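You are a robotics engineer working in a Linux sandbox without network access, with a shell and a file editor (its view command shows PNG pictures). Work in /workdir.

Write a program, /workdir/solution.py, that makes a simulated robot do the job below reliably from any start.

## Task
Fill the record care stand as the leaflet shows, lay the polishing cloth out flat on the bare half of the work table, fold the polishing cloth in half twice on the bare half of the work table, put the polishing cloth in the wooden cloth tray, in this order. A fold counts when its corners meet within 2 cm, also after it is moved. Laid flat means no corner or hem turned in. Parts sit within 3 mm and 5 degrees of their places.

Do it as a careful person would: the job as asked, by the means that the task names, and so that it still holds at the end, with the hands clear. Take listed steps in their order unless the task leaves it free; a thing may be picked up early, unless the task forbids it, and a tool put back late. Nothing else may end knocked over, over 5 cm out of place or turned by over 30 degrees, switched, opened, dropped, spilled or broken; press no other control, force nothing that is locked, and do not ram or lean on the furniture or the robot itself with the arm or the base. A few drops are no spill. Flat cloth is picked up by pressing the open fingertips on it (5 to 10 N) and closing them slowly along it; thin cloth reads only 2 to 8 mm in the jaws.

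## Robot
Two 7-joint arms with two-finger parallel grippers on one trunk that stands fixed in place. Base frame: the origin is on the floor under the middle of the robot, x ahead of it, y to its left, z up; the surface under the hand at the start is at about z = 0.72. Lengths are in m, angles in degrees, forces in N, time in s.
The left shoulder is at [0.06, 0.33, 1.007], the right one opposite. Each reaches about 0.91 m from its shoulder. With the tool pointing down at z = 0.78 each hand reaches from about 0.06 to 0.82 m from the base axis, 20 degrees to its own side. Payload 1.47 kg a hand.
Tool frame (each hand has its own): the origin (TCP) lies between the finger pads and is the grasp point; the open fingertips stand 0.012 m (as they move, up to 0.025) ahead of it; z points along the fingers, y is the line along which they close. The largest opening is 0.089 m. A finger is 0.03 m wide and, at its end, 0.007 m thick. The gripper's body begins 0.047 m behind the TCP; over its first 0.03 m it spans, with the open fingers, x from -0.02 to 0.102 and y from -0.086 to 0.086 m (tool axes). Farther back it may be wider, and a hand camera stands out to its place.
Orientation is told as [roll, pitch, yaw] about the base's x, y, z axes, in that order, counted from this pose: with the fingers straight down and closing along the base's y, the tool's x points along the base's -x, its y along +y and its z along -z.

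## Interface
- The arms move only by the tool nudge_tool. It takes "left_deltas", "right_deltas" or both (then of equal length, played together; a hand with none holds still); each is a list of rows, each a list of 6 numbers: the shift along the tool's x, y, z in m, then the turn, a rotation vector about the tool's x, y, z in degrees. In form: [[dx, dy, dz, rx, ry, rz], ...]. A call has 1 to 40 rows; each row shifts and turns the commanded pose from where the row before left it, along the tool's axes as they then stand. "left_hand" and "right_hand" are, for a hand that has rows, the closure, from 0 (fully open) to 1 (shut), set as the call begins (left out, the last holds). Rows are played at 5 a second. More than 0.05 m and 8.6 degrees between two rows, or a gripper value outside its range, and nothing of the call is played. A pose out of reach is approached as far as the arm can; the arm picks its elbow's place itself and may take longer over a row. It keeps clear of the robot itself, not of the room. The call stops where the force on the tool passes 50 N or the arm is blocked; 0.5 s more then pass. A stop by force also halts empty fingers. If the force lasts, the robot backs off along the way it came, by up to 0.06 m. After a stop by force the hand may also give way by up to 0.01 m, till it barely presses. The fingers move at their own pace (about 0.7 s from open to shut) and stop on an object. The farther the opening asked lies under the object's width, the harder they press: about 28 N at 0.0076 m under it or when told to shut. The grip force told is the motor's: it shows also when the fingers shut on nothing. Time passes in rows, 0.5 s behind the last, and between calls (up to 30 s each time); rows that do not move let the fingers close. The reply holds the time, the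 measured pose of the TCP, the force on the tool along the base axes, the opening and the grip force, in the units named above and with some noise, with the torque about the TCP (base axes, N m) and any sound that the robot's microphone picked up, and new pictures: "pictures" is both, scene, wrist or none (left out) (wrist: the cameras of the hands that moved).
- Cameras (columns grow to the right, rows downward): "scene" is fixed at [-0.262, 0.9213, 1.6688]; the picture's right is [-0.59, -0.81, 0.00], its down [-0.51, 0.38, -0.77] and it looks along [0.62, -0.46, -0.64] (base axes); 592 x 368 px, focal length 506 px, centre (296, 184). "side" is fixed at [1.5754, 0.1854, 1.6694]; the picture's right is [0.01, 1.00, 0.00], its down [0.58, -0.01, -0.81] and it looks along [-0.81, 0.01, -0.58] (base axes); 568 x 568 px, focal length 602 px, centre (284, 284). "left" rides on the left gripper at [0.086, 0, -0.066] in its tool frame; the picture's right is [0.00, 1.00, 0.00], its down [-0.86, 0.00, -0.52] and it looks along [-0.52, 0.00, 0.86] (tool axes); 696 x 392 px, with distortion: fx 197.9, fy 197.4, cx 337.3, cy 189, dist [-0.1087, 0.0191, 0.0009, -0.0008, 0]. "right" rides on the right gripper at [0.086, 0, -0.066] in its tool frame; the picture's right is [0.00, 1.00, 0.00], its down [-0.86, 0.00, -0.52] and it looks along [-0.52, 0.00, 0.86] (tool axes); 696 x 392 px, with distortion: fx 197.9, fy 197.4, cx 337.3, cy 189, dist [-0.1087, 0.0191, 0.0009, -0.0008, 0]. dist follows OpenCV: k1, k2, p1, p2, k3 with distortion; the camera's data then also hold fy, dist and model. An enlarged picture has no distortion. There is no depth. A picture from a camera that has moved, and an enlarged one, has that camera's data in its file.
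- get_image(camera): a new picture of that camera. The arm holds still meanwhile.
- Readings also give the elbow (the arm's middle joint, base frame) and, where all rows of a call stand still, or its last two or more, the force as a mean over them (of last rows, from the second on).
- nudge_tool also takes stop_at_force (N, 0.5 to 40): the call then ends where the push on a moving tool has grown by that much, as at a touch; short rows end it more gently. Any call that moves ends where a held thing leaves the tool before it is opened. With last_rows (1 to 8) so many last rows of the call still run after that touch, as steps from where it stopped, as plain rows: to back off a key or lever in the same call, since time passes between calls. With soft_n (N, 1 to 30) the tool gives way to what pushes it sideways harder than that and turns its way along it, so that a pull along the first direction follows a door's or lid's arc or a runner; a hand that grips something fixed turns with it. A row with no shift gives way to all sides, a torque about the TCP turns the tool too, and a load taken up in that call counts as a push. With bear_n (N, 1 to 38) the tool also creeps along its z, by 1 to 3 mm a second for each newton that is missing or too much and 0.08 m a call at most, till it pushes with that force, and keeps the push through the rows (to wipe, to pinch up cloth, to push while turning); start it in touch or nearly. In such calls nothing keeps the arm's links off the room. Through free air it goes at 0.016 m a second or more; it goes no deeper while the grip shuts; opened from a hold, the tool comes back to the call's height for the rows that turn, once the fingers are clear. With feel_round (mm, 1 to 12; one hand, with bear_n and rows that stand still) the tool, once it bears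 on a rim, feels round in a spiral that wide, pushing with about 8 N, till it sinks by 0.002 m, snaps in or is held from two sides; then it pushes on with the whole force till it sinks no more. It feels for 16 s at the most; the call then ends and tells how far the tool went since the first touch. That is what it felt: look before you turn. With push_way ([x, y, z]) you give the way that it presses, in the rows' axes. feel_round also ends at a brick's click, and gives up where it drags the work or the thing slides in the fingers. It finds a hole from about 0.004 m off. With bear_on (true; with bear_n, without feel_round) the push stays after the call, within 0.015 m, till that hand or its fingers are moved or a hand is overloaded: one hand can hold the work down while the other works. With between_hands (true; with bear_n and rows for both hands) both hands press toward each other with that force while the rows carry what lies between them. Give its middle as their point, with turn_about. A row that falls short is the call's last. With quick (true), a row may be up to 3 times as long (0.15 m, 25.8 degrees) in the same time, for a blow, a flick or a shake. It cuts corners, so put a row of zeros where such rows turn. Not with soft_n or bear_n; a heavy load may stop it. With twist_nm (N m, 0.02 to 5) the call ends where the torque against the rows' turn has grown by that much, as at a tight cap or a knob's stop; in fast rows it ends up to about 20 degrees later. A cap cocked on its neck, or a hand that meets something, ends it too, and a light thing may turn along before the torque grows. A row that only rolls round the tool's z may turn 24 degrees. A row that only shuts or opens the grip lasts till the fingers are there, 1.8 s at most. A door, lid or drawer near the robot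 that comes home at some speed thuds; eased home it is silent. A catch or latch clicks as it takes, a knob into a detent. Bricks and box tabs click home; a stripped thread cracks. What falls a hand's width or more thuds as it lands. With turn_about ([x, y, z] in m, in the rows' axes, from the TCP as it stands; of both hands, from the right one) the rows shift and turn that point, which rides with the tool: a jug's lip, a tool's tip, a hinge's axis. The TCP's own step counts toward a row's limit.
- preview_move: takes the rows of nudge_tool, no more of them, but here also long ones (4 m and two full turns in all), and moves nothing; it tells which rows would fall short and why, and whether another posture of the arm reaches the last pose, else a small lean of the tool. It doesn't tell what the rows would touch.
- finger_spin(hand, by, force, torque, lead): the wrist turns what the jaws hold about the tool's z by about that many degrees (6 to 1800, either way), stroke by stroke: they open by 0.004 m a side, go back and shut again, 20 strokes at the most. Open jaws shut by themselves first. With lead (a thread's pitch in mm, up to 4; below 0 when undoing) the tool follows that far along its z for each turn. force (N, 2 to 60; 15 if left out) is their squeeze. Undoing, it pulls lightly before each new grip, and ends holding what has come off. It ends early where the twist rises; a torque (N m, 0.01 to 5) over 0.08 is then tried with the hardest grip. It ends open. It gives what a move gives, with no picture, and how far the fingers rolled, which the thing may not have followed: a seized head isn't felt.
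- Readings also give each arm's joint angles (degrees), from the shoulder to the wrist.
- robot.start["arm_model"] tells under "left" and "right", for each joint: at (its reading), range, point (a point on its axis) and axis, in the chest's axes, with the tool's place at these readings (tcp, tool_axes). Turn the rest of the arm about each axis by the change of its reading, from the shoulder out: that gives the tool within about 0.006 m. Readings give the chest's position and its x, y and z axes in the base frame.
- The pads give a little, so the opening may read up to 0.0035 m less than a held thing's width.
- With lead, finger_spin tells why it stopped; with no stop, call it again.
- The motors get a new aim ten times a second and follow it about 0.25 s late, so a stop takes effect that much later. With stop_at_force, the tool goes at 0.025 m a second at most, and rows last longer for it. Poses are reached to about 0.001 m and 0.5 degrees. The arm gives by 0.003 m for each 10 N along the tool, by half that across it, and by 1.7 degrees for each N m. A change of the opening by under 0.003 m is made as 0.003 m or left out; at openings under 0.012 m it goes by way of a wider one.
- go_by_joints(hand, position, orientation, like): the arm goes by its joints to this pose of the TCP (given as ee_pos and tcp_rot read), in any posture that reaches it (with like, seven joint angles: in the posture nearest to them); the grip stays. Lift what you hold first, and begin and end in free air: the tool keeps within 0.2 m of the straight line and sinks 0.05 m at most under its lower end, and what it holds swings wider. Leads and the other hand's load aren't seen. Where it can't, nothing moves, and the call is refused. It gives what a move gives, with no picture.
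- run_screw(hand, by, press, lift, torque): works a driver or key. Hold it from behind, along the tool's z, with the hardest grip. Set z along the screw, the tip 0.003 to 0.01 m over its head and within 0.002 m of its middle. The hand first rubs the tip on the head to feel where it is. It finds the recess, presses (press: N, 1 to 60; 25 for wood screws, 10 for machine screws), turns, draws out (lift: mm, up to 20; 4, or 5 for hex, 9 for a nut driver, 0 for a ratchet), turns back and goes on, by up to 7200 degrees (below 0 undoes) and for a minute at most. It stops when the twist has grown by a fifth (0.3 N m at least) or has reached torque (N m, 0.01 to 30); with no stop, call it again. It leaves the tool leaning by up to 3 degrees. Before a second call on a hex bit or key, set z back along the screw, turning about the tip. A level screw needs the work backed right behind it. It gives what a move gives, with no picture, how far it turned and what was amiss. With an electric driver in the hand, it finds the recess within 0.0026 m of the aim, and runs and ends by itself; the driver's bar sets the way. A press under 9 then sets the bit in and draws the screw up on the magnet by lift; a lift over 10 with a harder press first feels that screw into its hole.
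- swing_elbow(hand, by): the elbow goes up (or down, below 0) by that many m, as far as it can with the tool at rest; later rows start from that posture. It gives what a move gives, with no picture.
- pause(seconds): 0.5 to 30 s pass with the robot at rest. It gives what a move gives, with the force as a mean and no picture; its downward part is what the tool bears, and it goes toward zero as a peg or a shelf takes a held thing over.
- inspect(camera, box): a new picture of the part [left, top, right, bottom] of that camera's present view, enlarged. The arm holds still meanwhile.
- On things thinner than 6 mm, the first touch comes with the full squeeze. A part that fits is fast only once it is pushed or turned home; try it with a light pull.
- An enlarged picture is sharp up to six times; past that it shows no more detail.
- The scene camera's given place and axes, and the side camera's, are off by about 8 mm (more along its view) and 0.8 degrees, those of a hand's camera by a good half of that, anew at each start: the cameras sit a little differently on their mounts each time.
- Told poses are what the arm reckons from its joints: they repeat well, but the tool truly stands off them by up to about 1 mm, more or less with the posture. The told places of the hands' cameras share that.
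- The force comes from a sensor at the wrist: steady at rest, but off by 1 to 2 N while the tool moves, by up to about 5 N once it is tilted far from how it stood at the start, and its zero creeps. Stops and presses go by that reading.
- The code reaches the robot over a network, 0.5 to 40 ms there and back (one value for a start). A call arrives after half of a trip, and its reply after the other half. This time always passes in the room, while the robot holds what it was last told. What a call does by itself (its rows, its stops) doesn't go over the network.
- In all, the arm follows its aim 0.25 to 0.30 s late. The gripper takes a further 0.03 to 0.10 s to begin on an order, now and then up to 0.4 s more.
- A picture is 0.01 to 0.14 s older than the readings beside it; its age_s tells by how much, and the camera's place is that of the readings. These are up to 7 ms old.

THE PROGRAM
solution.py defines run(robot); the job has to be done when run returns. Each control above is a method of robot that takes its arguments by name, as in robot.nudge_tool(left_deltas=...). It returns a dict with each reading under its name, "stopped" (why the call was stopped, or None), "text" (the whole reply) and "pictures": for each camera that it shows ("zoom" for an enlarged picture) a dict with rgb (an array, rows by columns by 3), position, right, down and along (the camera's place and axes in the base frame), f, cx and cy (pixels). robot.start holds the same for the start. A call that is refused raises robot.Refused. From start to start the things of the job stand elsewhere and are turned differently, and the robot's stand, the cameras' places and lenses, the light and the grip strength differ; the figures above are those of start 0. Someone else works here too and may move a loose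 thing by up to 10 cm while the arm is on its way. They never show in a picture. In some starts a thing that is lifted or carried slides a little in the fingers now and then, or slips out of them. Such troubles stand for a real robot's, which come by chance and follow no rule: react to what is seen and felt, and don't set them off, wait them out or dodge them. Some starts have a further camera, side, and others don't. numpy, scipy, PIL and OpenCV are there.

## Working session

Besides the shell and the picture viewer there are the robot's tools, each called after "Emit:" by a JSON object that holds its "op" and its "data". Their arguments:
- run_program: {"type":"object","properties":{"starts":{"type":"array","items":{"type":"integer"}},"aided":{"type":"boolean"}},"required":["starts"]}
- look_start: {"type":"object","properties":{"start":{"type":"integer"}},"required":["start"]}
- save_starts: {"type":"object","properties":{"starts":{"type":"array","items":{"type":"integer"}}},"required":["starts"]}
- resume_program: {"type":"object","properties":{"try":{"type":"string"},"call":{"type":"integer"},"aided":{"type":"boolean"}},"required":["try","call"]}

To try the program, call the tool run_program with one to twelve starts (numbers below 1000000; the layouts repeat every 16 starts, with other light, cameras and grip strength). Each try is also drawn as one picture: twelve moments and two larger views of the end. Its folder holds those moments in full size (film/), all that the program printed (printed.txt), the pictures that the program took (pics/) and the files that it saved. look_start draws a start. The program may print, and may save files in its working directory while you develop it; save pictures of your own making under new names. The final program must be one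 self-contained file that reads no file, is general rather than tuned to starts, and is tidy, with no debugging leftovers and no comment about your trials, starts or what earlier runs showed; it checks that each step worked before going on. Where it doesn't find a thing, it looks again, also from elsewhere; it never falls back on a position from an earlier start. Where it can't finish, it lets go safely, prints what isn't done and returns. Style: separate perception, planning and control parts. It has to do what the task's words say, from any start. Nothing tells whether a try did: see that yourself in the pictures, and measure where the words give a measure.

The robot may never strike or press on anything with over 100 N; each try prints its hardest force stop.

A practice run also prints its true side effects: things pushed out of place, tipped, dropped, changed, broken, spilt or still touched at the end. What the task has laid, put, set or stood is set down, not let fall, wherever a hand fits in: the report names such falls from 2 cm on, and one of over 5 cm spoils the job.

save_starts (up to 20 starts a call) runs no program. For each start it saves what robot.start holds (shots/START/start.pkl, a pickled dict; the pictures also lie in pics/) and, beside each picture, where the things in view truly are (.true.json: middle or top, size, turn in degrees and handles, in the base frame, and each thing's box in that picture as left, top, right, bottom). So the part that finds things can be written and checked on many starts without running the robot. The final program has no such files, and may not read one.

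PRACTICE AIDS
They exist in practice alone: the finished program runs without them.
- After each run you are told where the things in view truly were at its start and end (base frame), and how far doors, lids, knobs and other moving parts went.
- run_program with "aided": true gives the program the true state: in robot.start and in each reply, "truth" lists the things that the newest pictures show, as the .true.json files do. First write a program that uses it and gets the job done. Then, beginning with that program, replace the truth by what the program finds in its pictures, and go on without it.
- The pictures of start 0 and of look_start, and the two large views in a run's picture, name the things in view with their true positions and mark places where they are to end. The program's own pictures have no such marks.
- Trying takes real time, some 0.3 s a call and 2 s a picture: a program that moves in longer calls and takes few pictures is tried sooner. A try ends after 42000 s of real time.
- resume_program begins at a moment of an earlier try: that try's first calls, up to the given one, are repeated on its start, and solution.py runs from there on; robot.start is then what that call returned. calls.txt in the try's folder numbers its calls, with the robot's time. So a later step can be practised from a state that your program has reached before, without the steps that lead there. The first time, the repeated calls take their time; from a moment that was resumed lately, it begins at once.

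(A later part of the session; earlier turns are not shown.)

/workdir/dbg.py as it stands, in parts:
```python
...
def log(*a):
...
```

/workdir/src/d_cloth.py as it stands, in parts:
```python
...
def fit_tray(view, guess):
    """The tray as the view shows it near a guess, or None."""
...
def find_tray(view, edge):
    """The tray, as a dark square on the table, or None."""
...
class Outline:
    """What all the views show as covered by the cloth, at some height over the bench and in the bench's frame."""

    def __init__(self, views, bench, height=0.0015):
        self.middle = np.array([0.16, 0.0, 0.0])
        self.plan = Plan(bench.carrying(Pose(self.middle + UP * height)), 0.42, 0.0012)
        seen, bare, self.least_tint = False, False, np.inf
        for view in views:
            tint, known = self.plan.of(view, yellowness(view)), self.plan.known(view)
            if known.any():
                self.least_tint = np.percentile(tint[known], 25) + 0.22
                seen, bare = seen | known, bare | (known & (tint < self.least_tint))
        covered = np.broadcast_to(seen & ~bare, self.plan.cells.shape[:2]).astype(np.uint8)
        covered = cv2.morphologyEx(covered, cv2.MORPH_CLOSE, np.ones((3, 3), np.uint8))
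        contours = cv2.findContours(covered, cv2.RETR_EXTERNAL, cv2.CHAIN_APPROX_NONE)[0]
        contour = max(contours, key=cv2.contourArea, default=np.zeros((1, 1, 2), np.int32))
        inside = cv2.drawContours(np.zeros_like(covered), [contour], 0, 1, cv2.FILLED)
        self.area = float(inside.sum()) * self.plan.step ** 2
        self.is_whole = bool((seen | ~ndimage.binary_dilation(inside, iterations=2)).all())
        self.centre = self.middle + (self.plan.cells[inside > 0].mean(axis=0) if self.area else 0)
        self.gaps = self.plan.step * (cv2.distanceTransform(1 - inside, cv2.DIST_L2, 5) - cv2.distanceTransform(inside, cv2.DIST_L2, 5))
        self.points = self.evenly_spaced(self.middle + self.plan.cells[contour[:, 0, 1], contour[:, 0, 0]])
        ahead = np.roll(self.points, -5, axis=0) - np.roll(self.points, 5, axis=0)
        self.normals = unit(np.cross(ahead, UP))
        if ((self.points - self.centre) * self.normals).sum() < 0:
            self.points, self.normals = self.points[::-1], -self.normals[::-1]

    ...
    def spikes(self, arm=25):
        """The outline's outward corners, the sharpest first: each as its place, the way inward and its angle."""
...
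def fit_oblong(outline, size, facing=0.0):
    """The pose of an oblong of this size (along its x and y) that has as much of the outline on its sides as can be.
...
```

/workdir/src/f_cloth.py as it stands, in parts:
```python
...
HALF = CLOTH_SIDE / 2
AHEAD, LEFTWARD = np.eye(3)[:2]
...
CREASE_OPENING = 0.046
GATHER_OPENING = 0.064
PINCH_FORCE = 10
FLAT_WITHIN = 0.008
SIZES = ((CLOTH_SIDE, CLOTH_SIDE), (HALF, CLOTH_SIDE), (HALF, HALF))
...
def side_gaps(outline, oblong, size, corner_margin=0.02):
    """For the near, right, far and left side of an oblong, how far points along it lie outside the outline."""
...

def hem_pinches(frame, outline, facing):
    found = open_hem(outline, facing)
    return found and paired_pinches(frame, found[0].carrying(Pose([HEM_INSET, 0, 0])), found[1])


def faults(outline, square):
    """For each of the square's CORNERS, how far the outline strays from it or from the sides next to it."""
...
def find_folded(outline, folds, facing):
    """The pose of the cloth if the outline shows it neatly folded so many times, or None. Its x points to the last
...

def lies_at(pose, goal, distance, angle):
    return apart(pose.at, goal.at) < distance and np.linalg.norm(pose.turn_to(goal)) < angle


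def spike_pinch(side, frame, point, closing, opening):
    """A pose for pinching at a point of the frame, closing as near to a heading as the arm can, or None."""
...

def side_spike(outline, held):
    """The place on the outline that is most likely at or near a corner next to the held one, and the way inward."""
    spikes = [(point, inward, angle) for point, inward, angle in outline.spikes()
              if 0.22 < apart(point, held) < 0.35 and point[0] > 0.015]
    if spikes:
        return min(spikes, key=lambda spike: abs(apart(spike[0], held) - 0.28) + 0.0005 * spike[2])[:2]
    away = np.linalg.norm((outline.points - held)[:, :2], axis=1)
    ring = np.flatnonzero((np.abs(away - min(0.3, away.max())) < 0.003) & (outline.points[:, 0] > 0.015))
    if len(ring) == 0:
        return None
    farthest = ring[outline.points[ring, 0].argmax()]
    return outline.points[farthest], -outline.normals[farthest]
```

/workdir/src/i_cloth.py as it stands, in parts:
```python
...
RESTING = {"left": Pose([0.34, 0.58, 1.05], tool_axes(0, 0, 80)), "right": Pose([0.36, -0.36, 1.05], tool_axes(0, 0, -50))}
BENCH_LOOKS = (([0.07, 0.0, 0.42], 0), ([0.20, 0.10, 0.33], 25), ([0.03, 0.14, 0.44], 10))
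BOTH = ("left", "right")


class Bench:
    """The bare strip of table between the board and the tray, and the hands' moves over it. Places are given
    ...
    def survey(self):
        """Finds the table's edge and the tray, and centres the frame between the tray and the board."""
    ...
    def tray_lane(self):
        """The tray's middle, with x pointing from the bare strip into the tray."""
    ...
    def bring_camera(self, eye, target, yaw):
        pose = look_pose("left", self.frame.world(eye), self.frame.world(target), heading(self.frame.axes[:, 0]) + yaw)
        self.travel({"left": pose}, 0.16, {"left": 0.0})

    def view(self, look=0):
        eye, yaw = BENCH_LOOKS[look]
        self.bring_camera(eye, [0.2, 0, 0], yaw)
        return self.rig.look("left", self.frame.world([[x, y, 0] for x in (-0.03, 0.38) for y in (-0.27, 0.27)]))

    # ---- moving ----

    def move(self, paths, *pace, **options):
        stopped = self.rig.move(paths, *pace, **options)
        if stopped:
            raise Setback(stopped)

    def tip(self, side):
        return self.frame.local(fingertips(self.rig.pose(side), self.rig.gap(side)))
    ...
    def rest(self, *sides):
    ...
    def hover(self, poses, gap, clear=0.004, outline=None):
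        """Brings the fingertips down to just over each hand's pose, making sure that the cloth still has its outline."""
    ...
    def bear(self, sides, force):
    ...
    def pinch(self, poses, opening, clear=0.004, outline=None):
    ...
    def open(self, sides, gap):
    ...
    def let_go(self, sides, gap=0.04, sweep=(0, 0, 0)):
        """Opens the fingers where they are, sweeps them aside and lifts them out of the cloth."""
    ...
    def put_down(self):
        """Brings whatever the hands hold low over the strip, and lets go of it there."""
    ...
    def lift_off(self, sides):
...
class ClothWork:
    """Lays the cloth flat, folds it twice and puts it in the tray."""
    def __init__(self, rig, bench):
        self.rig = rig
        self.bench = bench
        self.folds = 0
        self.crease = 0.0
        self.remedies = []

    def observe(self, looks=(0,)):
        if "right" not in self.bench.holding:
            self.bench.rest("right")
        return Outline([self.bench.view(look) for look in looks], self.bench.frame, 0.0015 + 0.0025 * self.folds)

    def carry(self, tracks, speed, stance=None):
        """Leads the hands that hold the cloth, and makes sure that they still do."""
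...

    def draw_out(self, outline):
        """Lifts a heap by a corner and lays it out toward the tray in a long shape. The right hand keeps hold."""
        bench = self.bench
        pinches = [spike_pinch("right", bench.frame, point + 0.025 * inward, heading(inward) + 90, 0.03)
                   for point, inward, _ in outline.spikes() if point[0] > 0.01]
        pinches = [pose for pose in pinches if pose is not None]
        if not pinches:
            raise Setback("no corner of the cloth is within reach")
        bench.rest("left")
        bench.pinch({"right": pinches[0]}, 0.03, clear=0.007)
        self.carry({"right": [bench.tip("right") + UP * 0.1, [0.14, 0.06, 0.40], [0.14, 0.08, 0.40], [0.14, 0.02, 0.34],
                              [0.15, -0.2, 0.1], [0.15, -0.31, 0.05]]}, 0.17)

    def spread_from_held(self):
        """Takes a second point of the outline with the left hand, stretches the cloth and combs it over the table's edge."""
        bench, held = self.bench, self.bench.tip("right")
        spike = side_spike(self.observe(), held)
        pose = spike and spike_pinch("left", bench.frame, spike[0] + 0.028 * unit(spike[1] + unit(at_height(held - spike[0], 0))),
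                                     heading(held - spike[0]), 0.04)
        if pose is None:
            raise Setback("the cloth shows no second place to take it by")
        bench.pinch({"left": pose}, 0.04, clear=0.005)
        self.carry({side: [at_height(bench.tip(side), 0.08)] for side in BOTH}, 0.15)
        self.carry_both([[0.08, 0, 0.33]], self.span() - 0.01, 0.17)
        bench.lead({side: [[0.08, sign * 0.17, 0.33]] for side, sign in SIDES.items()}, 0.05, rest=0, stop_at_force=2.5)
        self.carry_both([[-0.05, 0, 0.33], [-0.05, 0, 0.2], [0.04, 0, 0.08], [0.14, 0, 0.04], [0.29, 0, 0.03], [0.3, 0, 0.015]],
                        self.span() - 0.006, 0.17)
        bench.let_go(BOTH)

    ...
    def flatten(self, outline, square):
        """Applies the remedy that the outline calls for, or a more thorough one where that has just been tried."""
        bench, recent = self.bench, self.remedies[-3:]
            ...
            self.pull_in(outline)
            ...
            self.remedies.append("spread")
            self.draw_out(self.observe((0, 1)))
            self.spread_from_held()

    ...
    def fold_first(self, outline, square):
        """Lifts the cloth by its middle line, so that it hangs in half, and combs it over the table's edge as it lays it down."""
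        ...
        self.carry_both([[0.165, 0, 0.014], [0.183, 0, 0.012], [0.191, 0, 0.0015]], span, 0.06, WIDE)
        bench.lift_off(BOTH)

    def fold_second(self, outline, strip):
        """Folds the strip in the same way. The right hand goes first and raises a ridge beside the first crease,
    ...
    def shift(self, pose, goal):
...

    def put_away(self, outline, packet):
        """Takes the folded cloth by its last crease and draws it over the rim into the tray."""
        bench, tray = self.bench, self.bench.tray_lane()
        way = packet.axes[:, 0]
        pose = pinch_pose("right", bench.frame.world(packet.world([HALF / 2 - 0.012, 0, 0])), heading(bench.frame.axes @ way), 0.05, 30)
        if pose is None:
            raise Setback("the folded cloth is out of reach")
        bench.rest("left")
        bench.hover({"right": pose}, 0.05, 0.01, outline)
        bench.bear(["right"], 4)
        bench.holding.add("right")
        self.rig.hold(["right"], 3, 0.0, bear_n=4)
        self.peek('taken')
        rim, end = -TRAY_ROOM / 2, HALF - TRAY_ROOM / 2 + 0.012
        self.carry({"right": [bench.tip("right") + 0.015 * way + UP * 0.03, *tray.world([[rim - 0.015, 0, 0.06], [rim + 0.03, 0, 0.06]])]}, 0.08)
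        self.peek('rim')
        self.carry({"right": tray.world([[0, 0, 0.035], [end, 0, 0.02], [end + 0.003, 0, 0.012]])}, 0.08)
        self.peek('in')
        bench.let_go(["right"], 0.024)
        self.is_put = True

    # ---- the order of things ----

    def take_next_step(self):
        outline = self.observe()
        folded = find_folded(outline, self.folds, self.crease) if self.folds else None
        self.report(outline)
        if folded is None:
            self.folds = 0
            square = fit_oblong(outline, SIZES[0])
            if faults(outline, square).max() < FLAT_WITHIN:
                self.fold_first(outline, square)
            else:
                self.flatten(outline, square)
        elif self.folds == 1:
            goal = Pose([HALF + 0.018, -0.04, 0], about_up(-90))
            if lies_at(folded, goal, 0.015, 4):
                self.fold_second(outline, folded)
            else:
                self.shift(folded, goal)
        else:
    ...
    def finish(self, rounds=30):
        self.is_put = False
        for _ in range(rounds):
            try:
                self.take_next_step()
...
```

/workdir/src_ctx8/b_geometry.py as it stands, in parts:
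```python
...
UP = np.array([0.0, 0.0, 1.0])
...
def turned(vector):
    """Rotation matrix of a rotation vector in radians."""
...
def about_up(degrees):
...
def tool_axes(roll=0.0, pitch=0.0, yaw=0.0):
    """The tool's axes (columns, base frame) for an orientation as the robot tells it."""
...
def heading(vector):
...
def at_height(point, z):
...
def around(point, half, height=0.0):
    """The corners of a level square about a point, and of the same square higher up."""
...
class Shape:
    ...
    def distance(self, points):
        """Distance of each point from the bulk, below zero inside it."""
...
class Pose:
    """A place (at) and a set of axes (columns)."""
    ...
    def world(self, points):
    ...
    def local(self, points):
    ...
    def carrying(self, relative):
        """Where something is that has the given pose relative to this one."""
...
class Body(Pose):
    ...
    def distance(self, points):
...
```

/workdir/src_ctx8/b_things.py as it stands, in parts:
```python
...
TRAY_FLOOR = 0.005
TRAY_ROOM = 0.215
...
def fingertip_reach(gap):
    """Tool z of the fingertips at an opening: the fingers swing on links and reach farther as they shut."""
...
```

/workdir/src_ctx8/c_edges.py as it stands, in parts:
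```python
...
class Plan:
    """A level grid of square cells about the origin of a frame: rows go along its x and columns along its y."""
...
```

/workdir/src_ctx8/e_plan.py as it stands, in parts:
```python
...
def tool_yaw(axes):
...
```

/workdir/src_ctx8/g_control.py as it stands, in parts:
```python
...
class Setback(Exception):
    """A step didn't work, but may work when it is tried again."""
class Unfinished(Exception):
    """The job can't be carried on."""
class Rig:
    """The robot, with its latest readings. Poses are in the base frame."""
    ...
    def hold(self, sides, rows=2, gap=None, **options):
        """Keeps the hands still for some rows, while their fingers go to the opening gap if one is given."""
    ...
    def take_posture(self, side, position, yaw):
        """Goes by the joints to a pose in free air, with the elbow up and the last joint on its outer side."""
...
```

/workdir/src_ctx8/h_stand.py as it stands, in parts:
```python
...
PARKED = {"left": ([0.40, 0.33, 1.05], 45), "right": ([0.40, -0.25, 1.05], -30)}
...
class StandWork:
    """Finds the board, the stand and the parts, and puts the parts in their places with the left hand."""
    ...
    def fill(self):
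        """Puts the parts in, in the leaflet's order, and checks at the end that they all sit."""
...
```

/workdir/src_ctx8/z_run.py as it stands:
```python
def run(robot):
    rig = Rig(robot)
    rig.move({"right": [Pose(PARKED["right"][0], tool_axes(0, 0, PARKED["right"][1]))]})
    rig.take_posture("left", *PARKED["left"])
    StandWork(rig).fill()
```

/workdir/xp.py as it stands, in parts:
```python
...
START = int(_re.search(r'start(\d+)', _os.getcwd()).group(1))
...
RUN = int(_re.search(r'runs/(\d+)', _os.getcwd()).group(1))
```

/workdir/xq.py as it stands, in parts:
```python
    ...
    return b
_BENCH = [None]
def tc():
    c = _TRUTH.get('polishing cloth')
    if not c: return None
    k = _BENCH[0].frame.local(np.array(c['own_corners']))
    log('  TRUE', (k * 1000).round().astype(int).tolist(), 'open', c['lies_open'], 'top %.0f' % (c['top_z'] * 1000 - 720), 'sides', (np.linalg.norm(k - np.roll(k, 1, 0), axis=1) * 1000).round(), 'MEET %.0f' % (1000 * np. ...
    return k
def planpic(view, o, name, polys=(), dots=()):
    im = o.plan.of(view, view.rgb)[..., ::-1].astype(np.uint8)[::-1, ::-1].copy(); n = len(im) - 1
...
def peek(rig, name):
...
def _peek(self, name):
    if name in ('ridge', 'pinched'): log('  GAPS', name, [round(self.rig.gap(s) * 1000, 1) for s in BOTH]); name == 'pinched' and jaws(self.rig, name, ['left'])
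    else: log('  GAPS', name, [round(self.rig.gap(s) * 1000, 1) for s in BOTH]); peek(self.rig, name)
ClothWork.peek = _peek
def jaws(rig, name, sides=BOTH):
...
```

View /workdir/v/a.png

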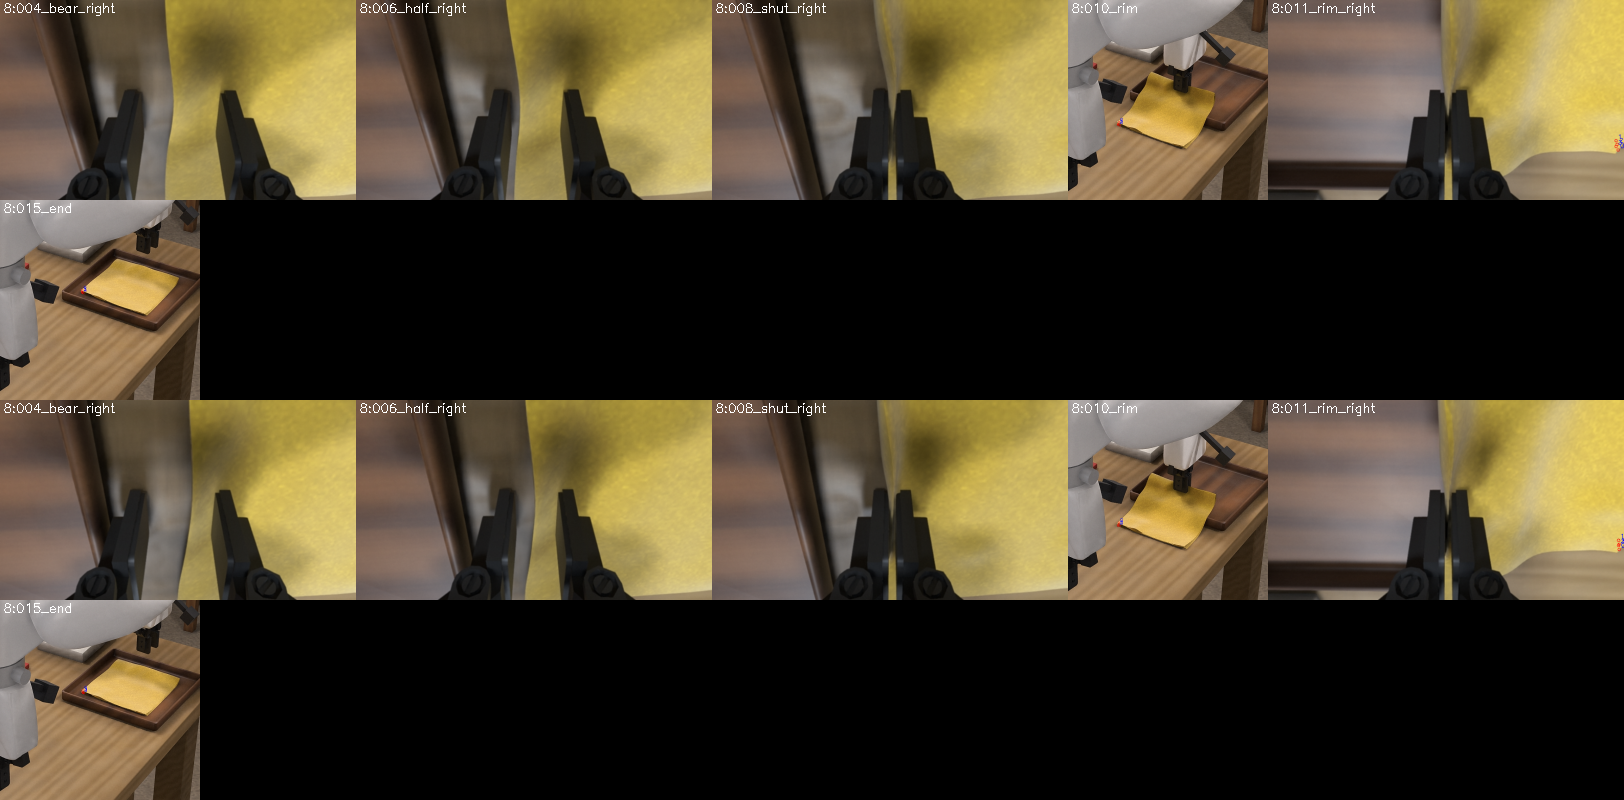

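```bash
cd /workdir && python - <<'E'
p='src/d_cloth.py'; t=open(p).read()
t=t.replace('''    """What all the views show as covered by the cloth, at some height over the bench and in the bench's frame."""

    def __init__(self, views, bench, height=0.0015):
        self.middle = np.array([0.16, 0.0, 0.0])
        self.plan = Plan(bench.carrying(Pose(self.middle + UP * height)), 0.42, 0.0012)
''','''    """What all the views show as covered by the cloth, about some middle and at its height, in the bench's frame."""

    def __init__(self, views, bench, middle):
        self.middle = at_height(middle, 0)
        self.plan = Plan(bench.carrying(Pose(middle)), 0.42, 0.0012)
''')
t=t.replace('''        self.is_whole = bool((seen | ~ndimage.binary_dilation(inside, iterations=2)).all())
''','')
open(p,'w').write(t)

p='src/f_cloth.py'; t=open(p).read()
t=t.replace('''def hem_pinches(''','''def crease_pinch(packet):
    """The right hand's pose for taking the folded cloth by the middle of its last crease: one fingertip bears on
    the cloth just behind the crease, which lifts it, and the other is rolled down to the table before it."""
    axes = turned(LEFTWARD * np.radians(4)) @ tool_axes(0, 0, -90)
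    tip = np.array([HALF / 2 - 0.023 + EDGE_OPENING / 2, 0, 0.002])
    return packet.carrying(Pose(tip - fingertip_reach(EDGE_OPENING) * axes[:, 2], axes))


def hem_pinches(''')
t=t.replace("GATHER_OPENING = 0.064\n","GATHER_OPENING = 0.064\nEDGE_OPENING = 0.034\n")
t=t.replace('''def lies_at(''','''def lies_in_tray(outline, tray):
    """Whether the outline is that of the twice folded cloth and lies within the walls of the tray at this pose."""
    packet = fit_oblong(outline, SIZES[2], heading(tray.axes[:, 0]))
    return (np.abs(tray.local(outline.points)[:, :2]).max() < TRAY_ROOM / 2 + 0.003
            and np.abs(side_gaps(outline, packet, SIZES[2])).max() < 0.018)


def lies_at(''')
t=t.replace('''def side_spike(''','''def deepest_point(outline, tray):
    """The point that lies deepest in the outline while it is clear of the tray's rim and of the table's edge."""
    points = outline.middle + outline.plan.cells[::4, ::4].reshape(-1, 3)
    off_rim = np.abs(np.abs(tray.local(points)[:, :2]).max(axis=1) - TRAY_ROOM / 2)
    return points[np.minimum.reduce([-outline.gap(points), off_rim - 0.035, points[:, 0] - 0.025]).argmax()]


def side_spike(''')
open(p,'w').write(t)

p='src/i_cloth.py'; t=open(p).read()
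t=t.replace('''BOTH = ("left", "right")
''','''BENCH_MIDDLE = np.array([0.18, 0.0, 0.0])
BOTH = ("left", "right")
''')
a=t.index('    def view(self, look=0):'); b=t.index('    # ---- moving ----')
t=t[:a]+'''    def view(self, look, middle):
        """A view of the table about a middle, from one of the BENCH_LOOKS or from part of the way toward that middle."""
        eye, yaw = BENCH_LOOKS[look]
        self.bring_camera(eye + 0.45 * middle * LEFTWARD, middle + AHEAD * 0.02, yaw)
        return self.rig.look("left", self.frame.world(middle + [[x, y, 0] for x in (-0.21, 0.2) for y in (-0.27, 0.27)]))

    def follow_tray(self):
        """Brings the tray's place up to date."""
        view = self.rig.look("left", around(self.tray.at, 0.22))
        tray = fit_tray(view, self.tray) or find_tray(view, self.frame)
        if tray is None:
            self.survey()
        else:
            self.tray = tray

    def is_bare(self, point):
        """Whether the fingers have room on the table at a point."""
        return point[0] > 0.01 and min(body.distance(self.frame.world([point + UP * 0.003]))[0] for body in (self.tray, self.board)) > 0.03

'''+t[b:]
t=t.replace('''    def observe(self, looks=(0,)):
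        if "right" not in self.bench.holding:
            self.bench.rest("right")
        return Outline([self.bench.view(look) for look in looks], self.bench.frame, 0.0015 + 0.0025 * self.folds)
''','''    def observe(self, looks=(0,), middle=BENCH_MIDDLE):
        if "right" not in self.bench.holding:
            self.bench.rest("right")
        views = [self.bench.view(look, middle) for look in looks]
        return Outline(views, self.bench.frame, middle + UP * (0.0015 + 0.0025 * self.folds))

    def find_cloth(self):
        """The cloth's outline, on the bare strip or in the tray, from one place after another."""
        middles = [BENCH_MIDDLE, at_height(self.bench.tray_lane().at, TRAY_FLOOR)]
        for look in range(len(BENCH_LOOKS)):
            for middle in middles[::-1] if self.is_put else middles:
                outline = self.observe((look,), middle)
                if outline.area > 0.005:
                    return outline
        raise Unfinished("the polishing cloth isn't to be seen")
''')
t=t.replace('''        self.remedies = []
''','''        self.is_put = False
        self.remedies = []
''')
a=t.index('    def draw_out(self'); b=t.index('    def spread_from_held')
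t=t[:a]+'''    def draw_out(self, outline):
        """Lifts a heap, by a corner if it shows one, and lays it out toward the tray in a long shape. The right hand keeps hold."""
        bench = self.bench
        places = [(point + 0.025 * inward, heading(inward) + 90, 0.007) for point, inward, _ in outline.spikes()]
        places = [place for place in places if bench.is_bare(place[0])] + [(deepest_point(outline, bench.tray_lane()), 0, 0.03)]
        for point, closing, clear in places:
            pose = spike_pinch("right", bench.frame, point, closing, 0.03)
            if pose is not None:
                break
        else:
            raise Setback("the cloth is out of reach")
        bench.rest("left")
        bench.pinch({"right": pose}, 0.03, clear)
        self.carry({"right": [bench.tip("right") + UP * 0.1, [0.14, 0.06, 0.40], [0.14, 0.08, 0.40], [0.14, 0.02, 0.34],
                              [0.15, -0.2, 0.1], [0.15, -0.31, 0.05]]}, 0.17)

'''+t[b:]
t=t.replace("self.draw_out(self.observe((0, 1)))","self.draw_out(self.observe((0, 1), outline.middle))")
a=t.index('    def put_away(self')
t=t[:a]+'''    def put_away(self, outline, packet):
        """Takes the folded cloth by its last crease and draws it over the rim into the tray."""
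        bench, tray = self.bench, self.bench.tray_lane()
        bench.rest("left")
        bench.hover({"right": bench.frame.carrying(crease_pinch(packet))}, EDGE_OPENING, 0.005, outline)
        bench.bear(["right"], 5)
        bench.holding.add("right")
        for gap in (EDGE_OPENING - 0.012, 0.0):
            self.rig.hold(["right"], 2, gap, bear_n=5)
        self.peek('taken')
        if not 0.0013 < self.rig.gap("right") < 0.008:
            bench.let_go(["right"], EDGE_OPENING)
            raise Setback("the fingers haven't taken the crease")
        rim, end, stance = -TRAY_ROOM / 2, HALF / 2 - 0.014, 90 - heading(tray.axes[:, 0])
        track = [[rim - 0.015, 0, 0.045], [rim + 0.03, 0, 0.045], [0, 0, 0.03], [end - 0.003, 0, 0.018], [end, 0, 0.012]]
        self.carry({"right": [bench.tip("right") + 0.012 * packet.axes[:, 0] + UP * 0.025, *tray.world(track)]}, 0.08, stance)
        self.is_put = True
        bench.let_go(["right"], 0.024)

    # ---- the order of things ----

    def take_next_step(self):
        """Looks how the cloth lies and takes the step that is due. Returns whether all is done."""
        outline = self.find_cloth()
        self.report(outline)
        if self.folds == 2:
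            self.bench.follow_tray()
            if lies_in_tray(outline, self.bench.tray_lane()):
                return True
        folded = find_folded(outline, self.folds, self.crease) if self.folds and not self.is_put else None
        if folded is None:
            self.folds, self.is_put = 0, False
            square = fit_oblong(outline, SIZES[0])
            if faults(outline, square).max() < FLAT_WITHIN:
                self.fold_first(outline, square)
            else:
                self.flatten(outline, square)
        elif self.folds == 1:
            goal = Pose([HALF + 0.018, -0.04, 0], about_up(-90))
            if lies_at(folded, goal, 0.015, 4):
                self.fold_second(outline, folded)
            else:
                self.shift(folded, goal)
        else:
            goal = self.bench.tray_lane().carrying(Pose([-(TRAY_ROOM + HALF) / 2 - 0.04, 0, 0]))
            if lies_at(folded, goal, 0.015, 6):
                self.put_away(outline, folded)
            else:
                self.shift(folded, goal)
        return False

    def finish(self):
        trouble = "the cloth doesn't come to lie as it should"
        for _ in range(ROUNDS):
            try:
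                if self.take_next_step():
                    return
            except Setback as setback:
                trouble = str(setback)
                self.bench.put_down()
        raise Unfinished(trouble)
'''
t=t.replace('BOTH = ("left", "right")\n','BOTH = ("left", "right")\nROUNDS = 16\n')
t=t.replace('''        bench.lift_off(BOTH)

    def fold_second''','''        bench.lift_off(BOTH)

    def fold_second''')
open(p,'w').write(t)

open('src/z_run.py','w').write('''def run(robot):
    rig = Rig(robot)
    rig.move({"right": [RESTING["right"]]})
    rig.take_posture("left", *PARKED["left"])
    stand = StandWork(rig)
    stand.fill()
    bench = Bench(rig, stand.board)
    bench.survey()
    ClothWork(rig, bench).finish()
    bench.rest(*BOTH)
''')

p='xq.py'; t=open(p).read()
t=t.replace("_BENCH = [None]\n","""_BENCH = [None]
_sv = Bench.survey
def _sv2(b):
    _sv(b); _BENCH[0] = b; rig = b.rig
    _pk.dump((b.board.at, b.board.axes, b.frame.at, b.frame.axes, b.tray.at, b.tray.axes, b.width, rig.cameras['left'].mount, rig.cameras['left'].gains), open('/workdir/cache/bench%d.pkl' % START, 'wb'))
    log('  bench', b.frame.at * 1000, round(heading(b.frame.axes[:, 0]), 2), 'w %.3f' % b.width)
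Bench.survey = _sv2
""")
t=t.replace("""    if name in ('ridge', 'pinched'): log('  GAPS', name, [round(self.rig.gap(s) * 1000, 1) for s in BOTH]); name == 'pinched' and jaws(self.rig, name, ['left'])
    else: log('  GAPS', name, [round(self.rig.gap(s) * 1000, 1) for s in BOTH]); peek(self.rig, name)
""","""    log('  GAPS', name, [round(self.rig.gap(s) * 1000, 1) for s in BOTH])
    if name in ('pinched', 'taken'): jaws(self.rig, name, ['left' if name == 'pinched' else 'right'])
""")
t=t.replace("""    k = _BENCH[0].frame.local(np.array(c['own_corners']))
    log('  TRUE'""","""    k = _BENCH[0].frame.local(np.array(c['own_corners']))
    log('  TRUE'""")
open(p,'w').write(t)
E
python build.py xp.py xq.py && python - <<'E'
from lib import *
p=crease_pinch(Pose([0,0,0],about_up(-90))); print(p.at,p.axes, tool_yaw(p.axes))
for s in (1,-1): print(p.world([0,s*0.017,fingertip_reach(.034)])*1000)
E
cat > st.sh <<'E'
#!/bin/bash
# st.sh RUN [regex] -> short status of whole runs
for d in runs/$1*; do echo "== $d"; grep "${2:-STOP\|SHORT\|SETBACK\|SEEN\|TRUE\| > [cdflps][oraphu][malreilt][^_]\|done\|Error\|Unfin\|GAPS\|bench}" $d/log.txt | grep -v "> put_in\|> pick\|stop_at_force" | sed -e "s/array(//g; s/'[a-z]*_hand': [0-9.]*,\? \?//g; s/ F\[[^]]*\]//g" -e 's/  */ /g; s/\. / /g; s/\.\]/]/g; s/\[ /[/g; s/, /,/g' | cut -c1-${3:-170}; done
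E
chmod +x st.sh
```

```text
2197 lines
[ 0.   -0.07  0.03] [[ 1.    0.   -0.  ]
 [ 0.   -1.    0.07]
 [ 0.   -0.07 -1.  ]] -180.0
[  0.   -89.71   0.81]
[ -0.   -55.79   3.19]
```

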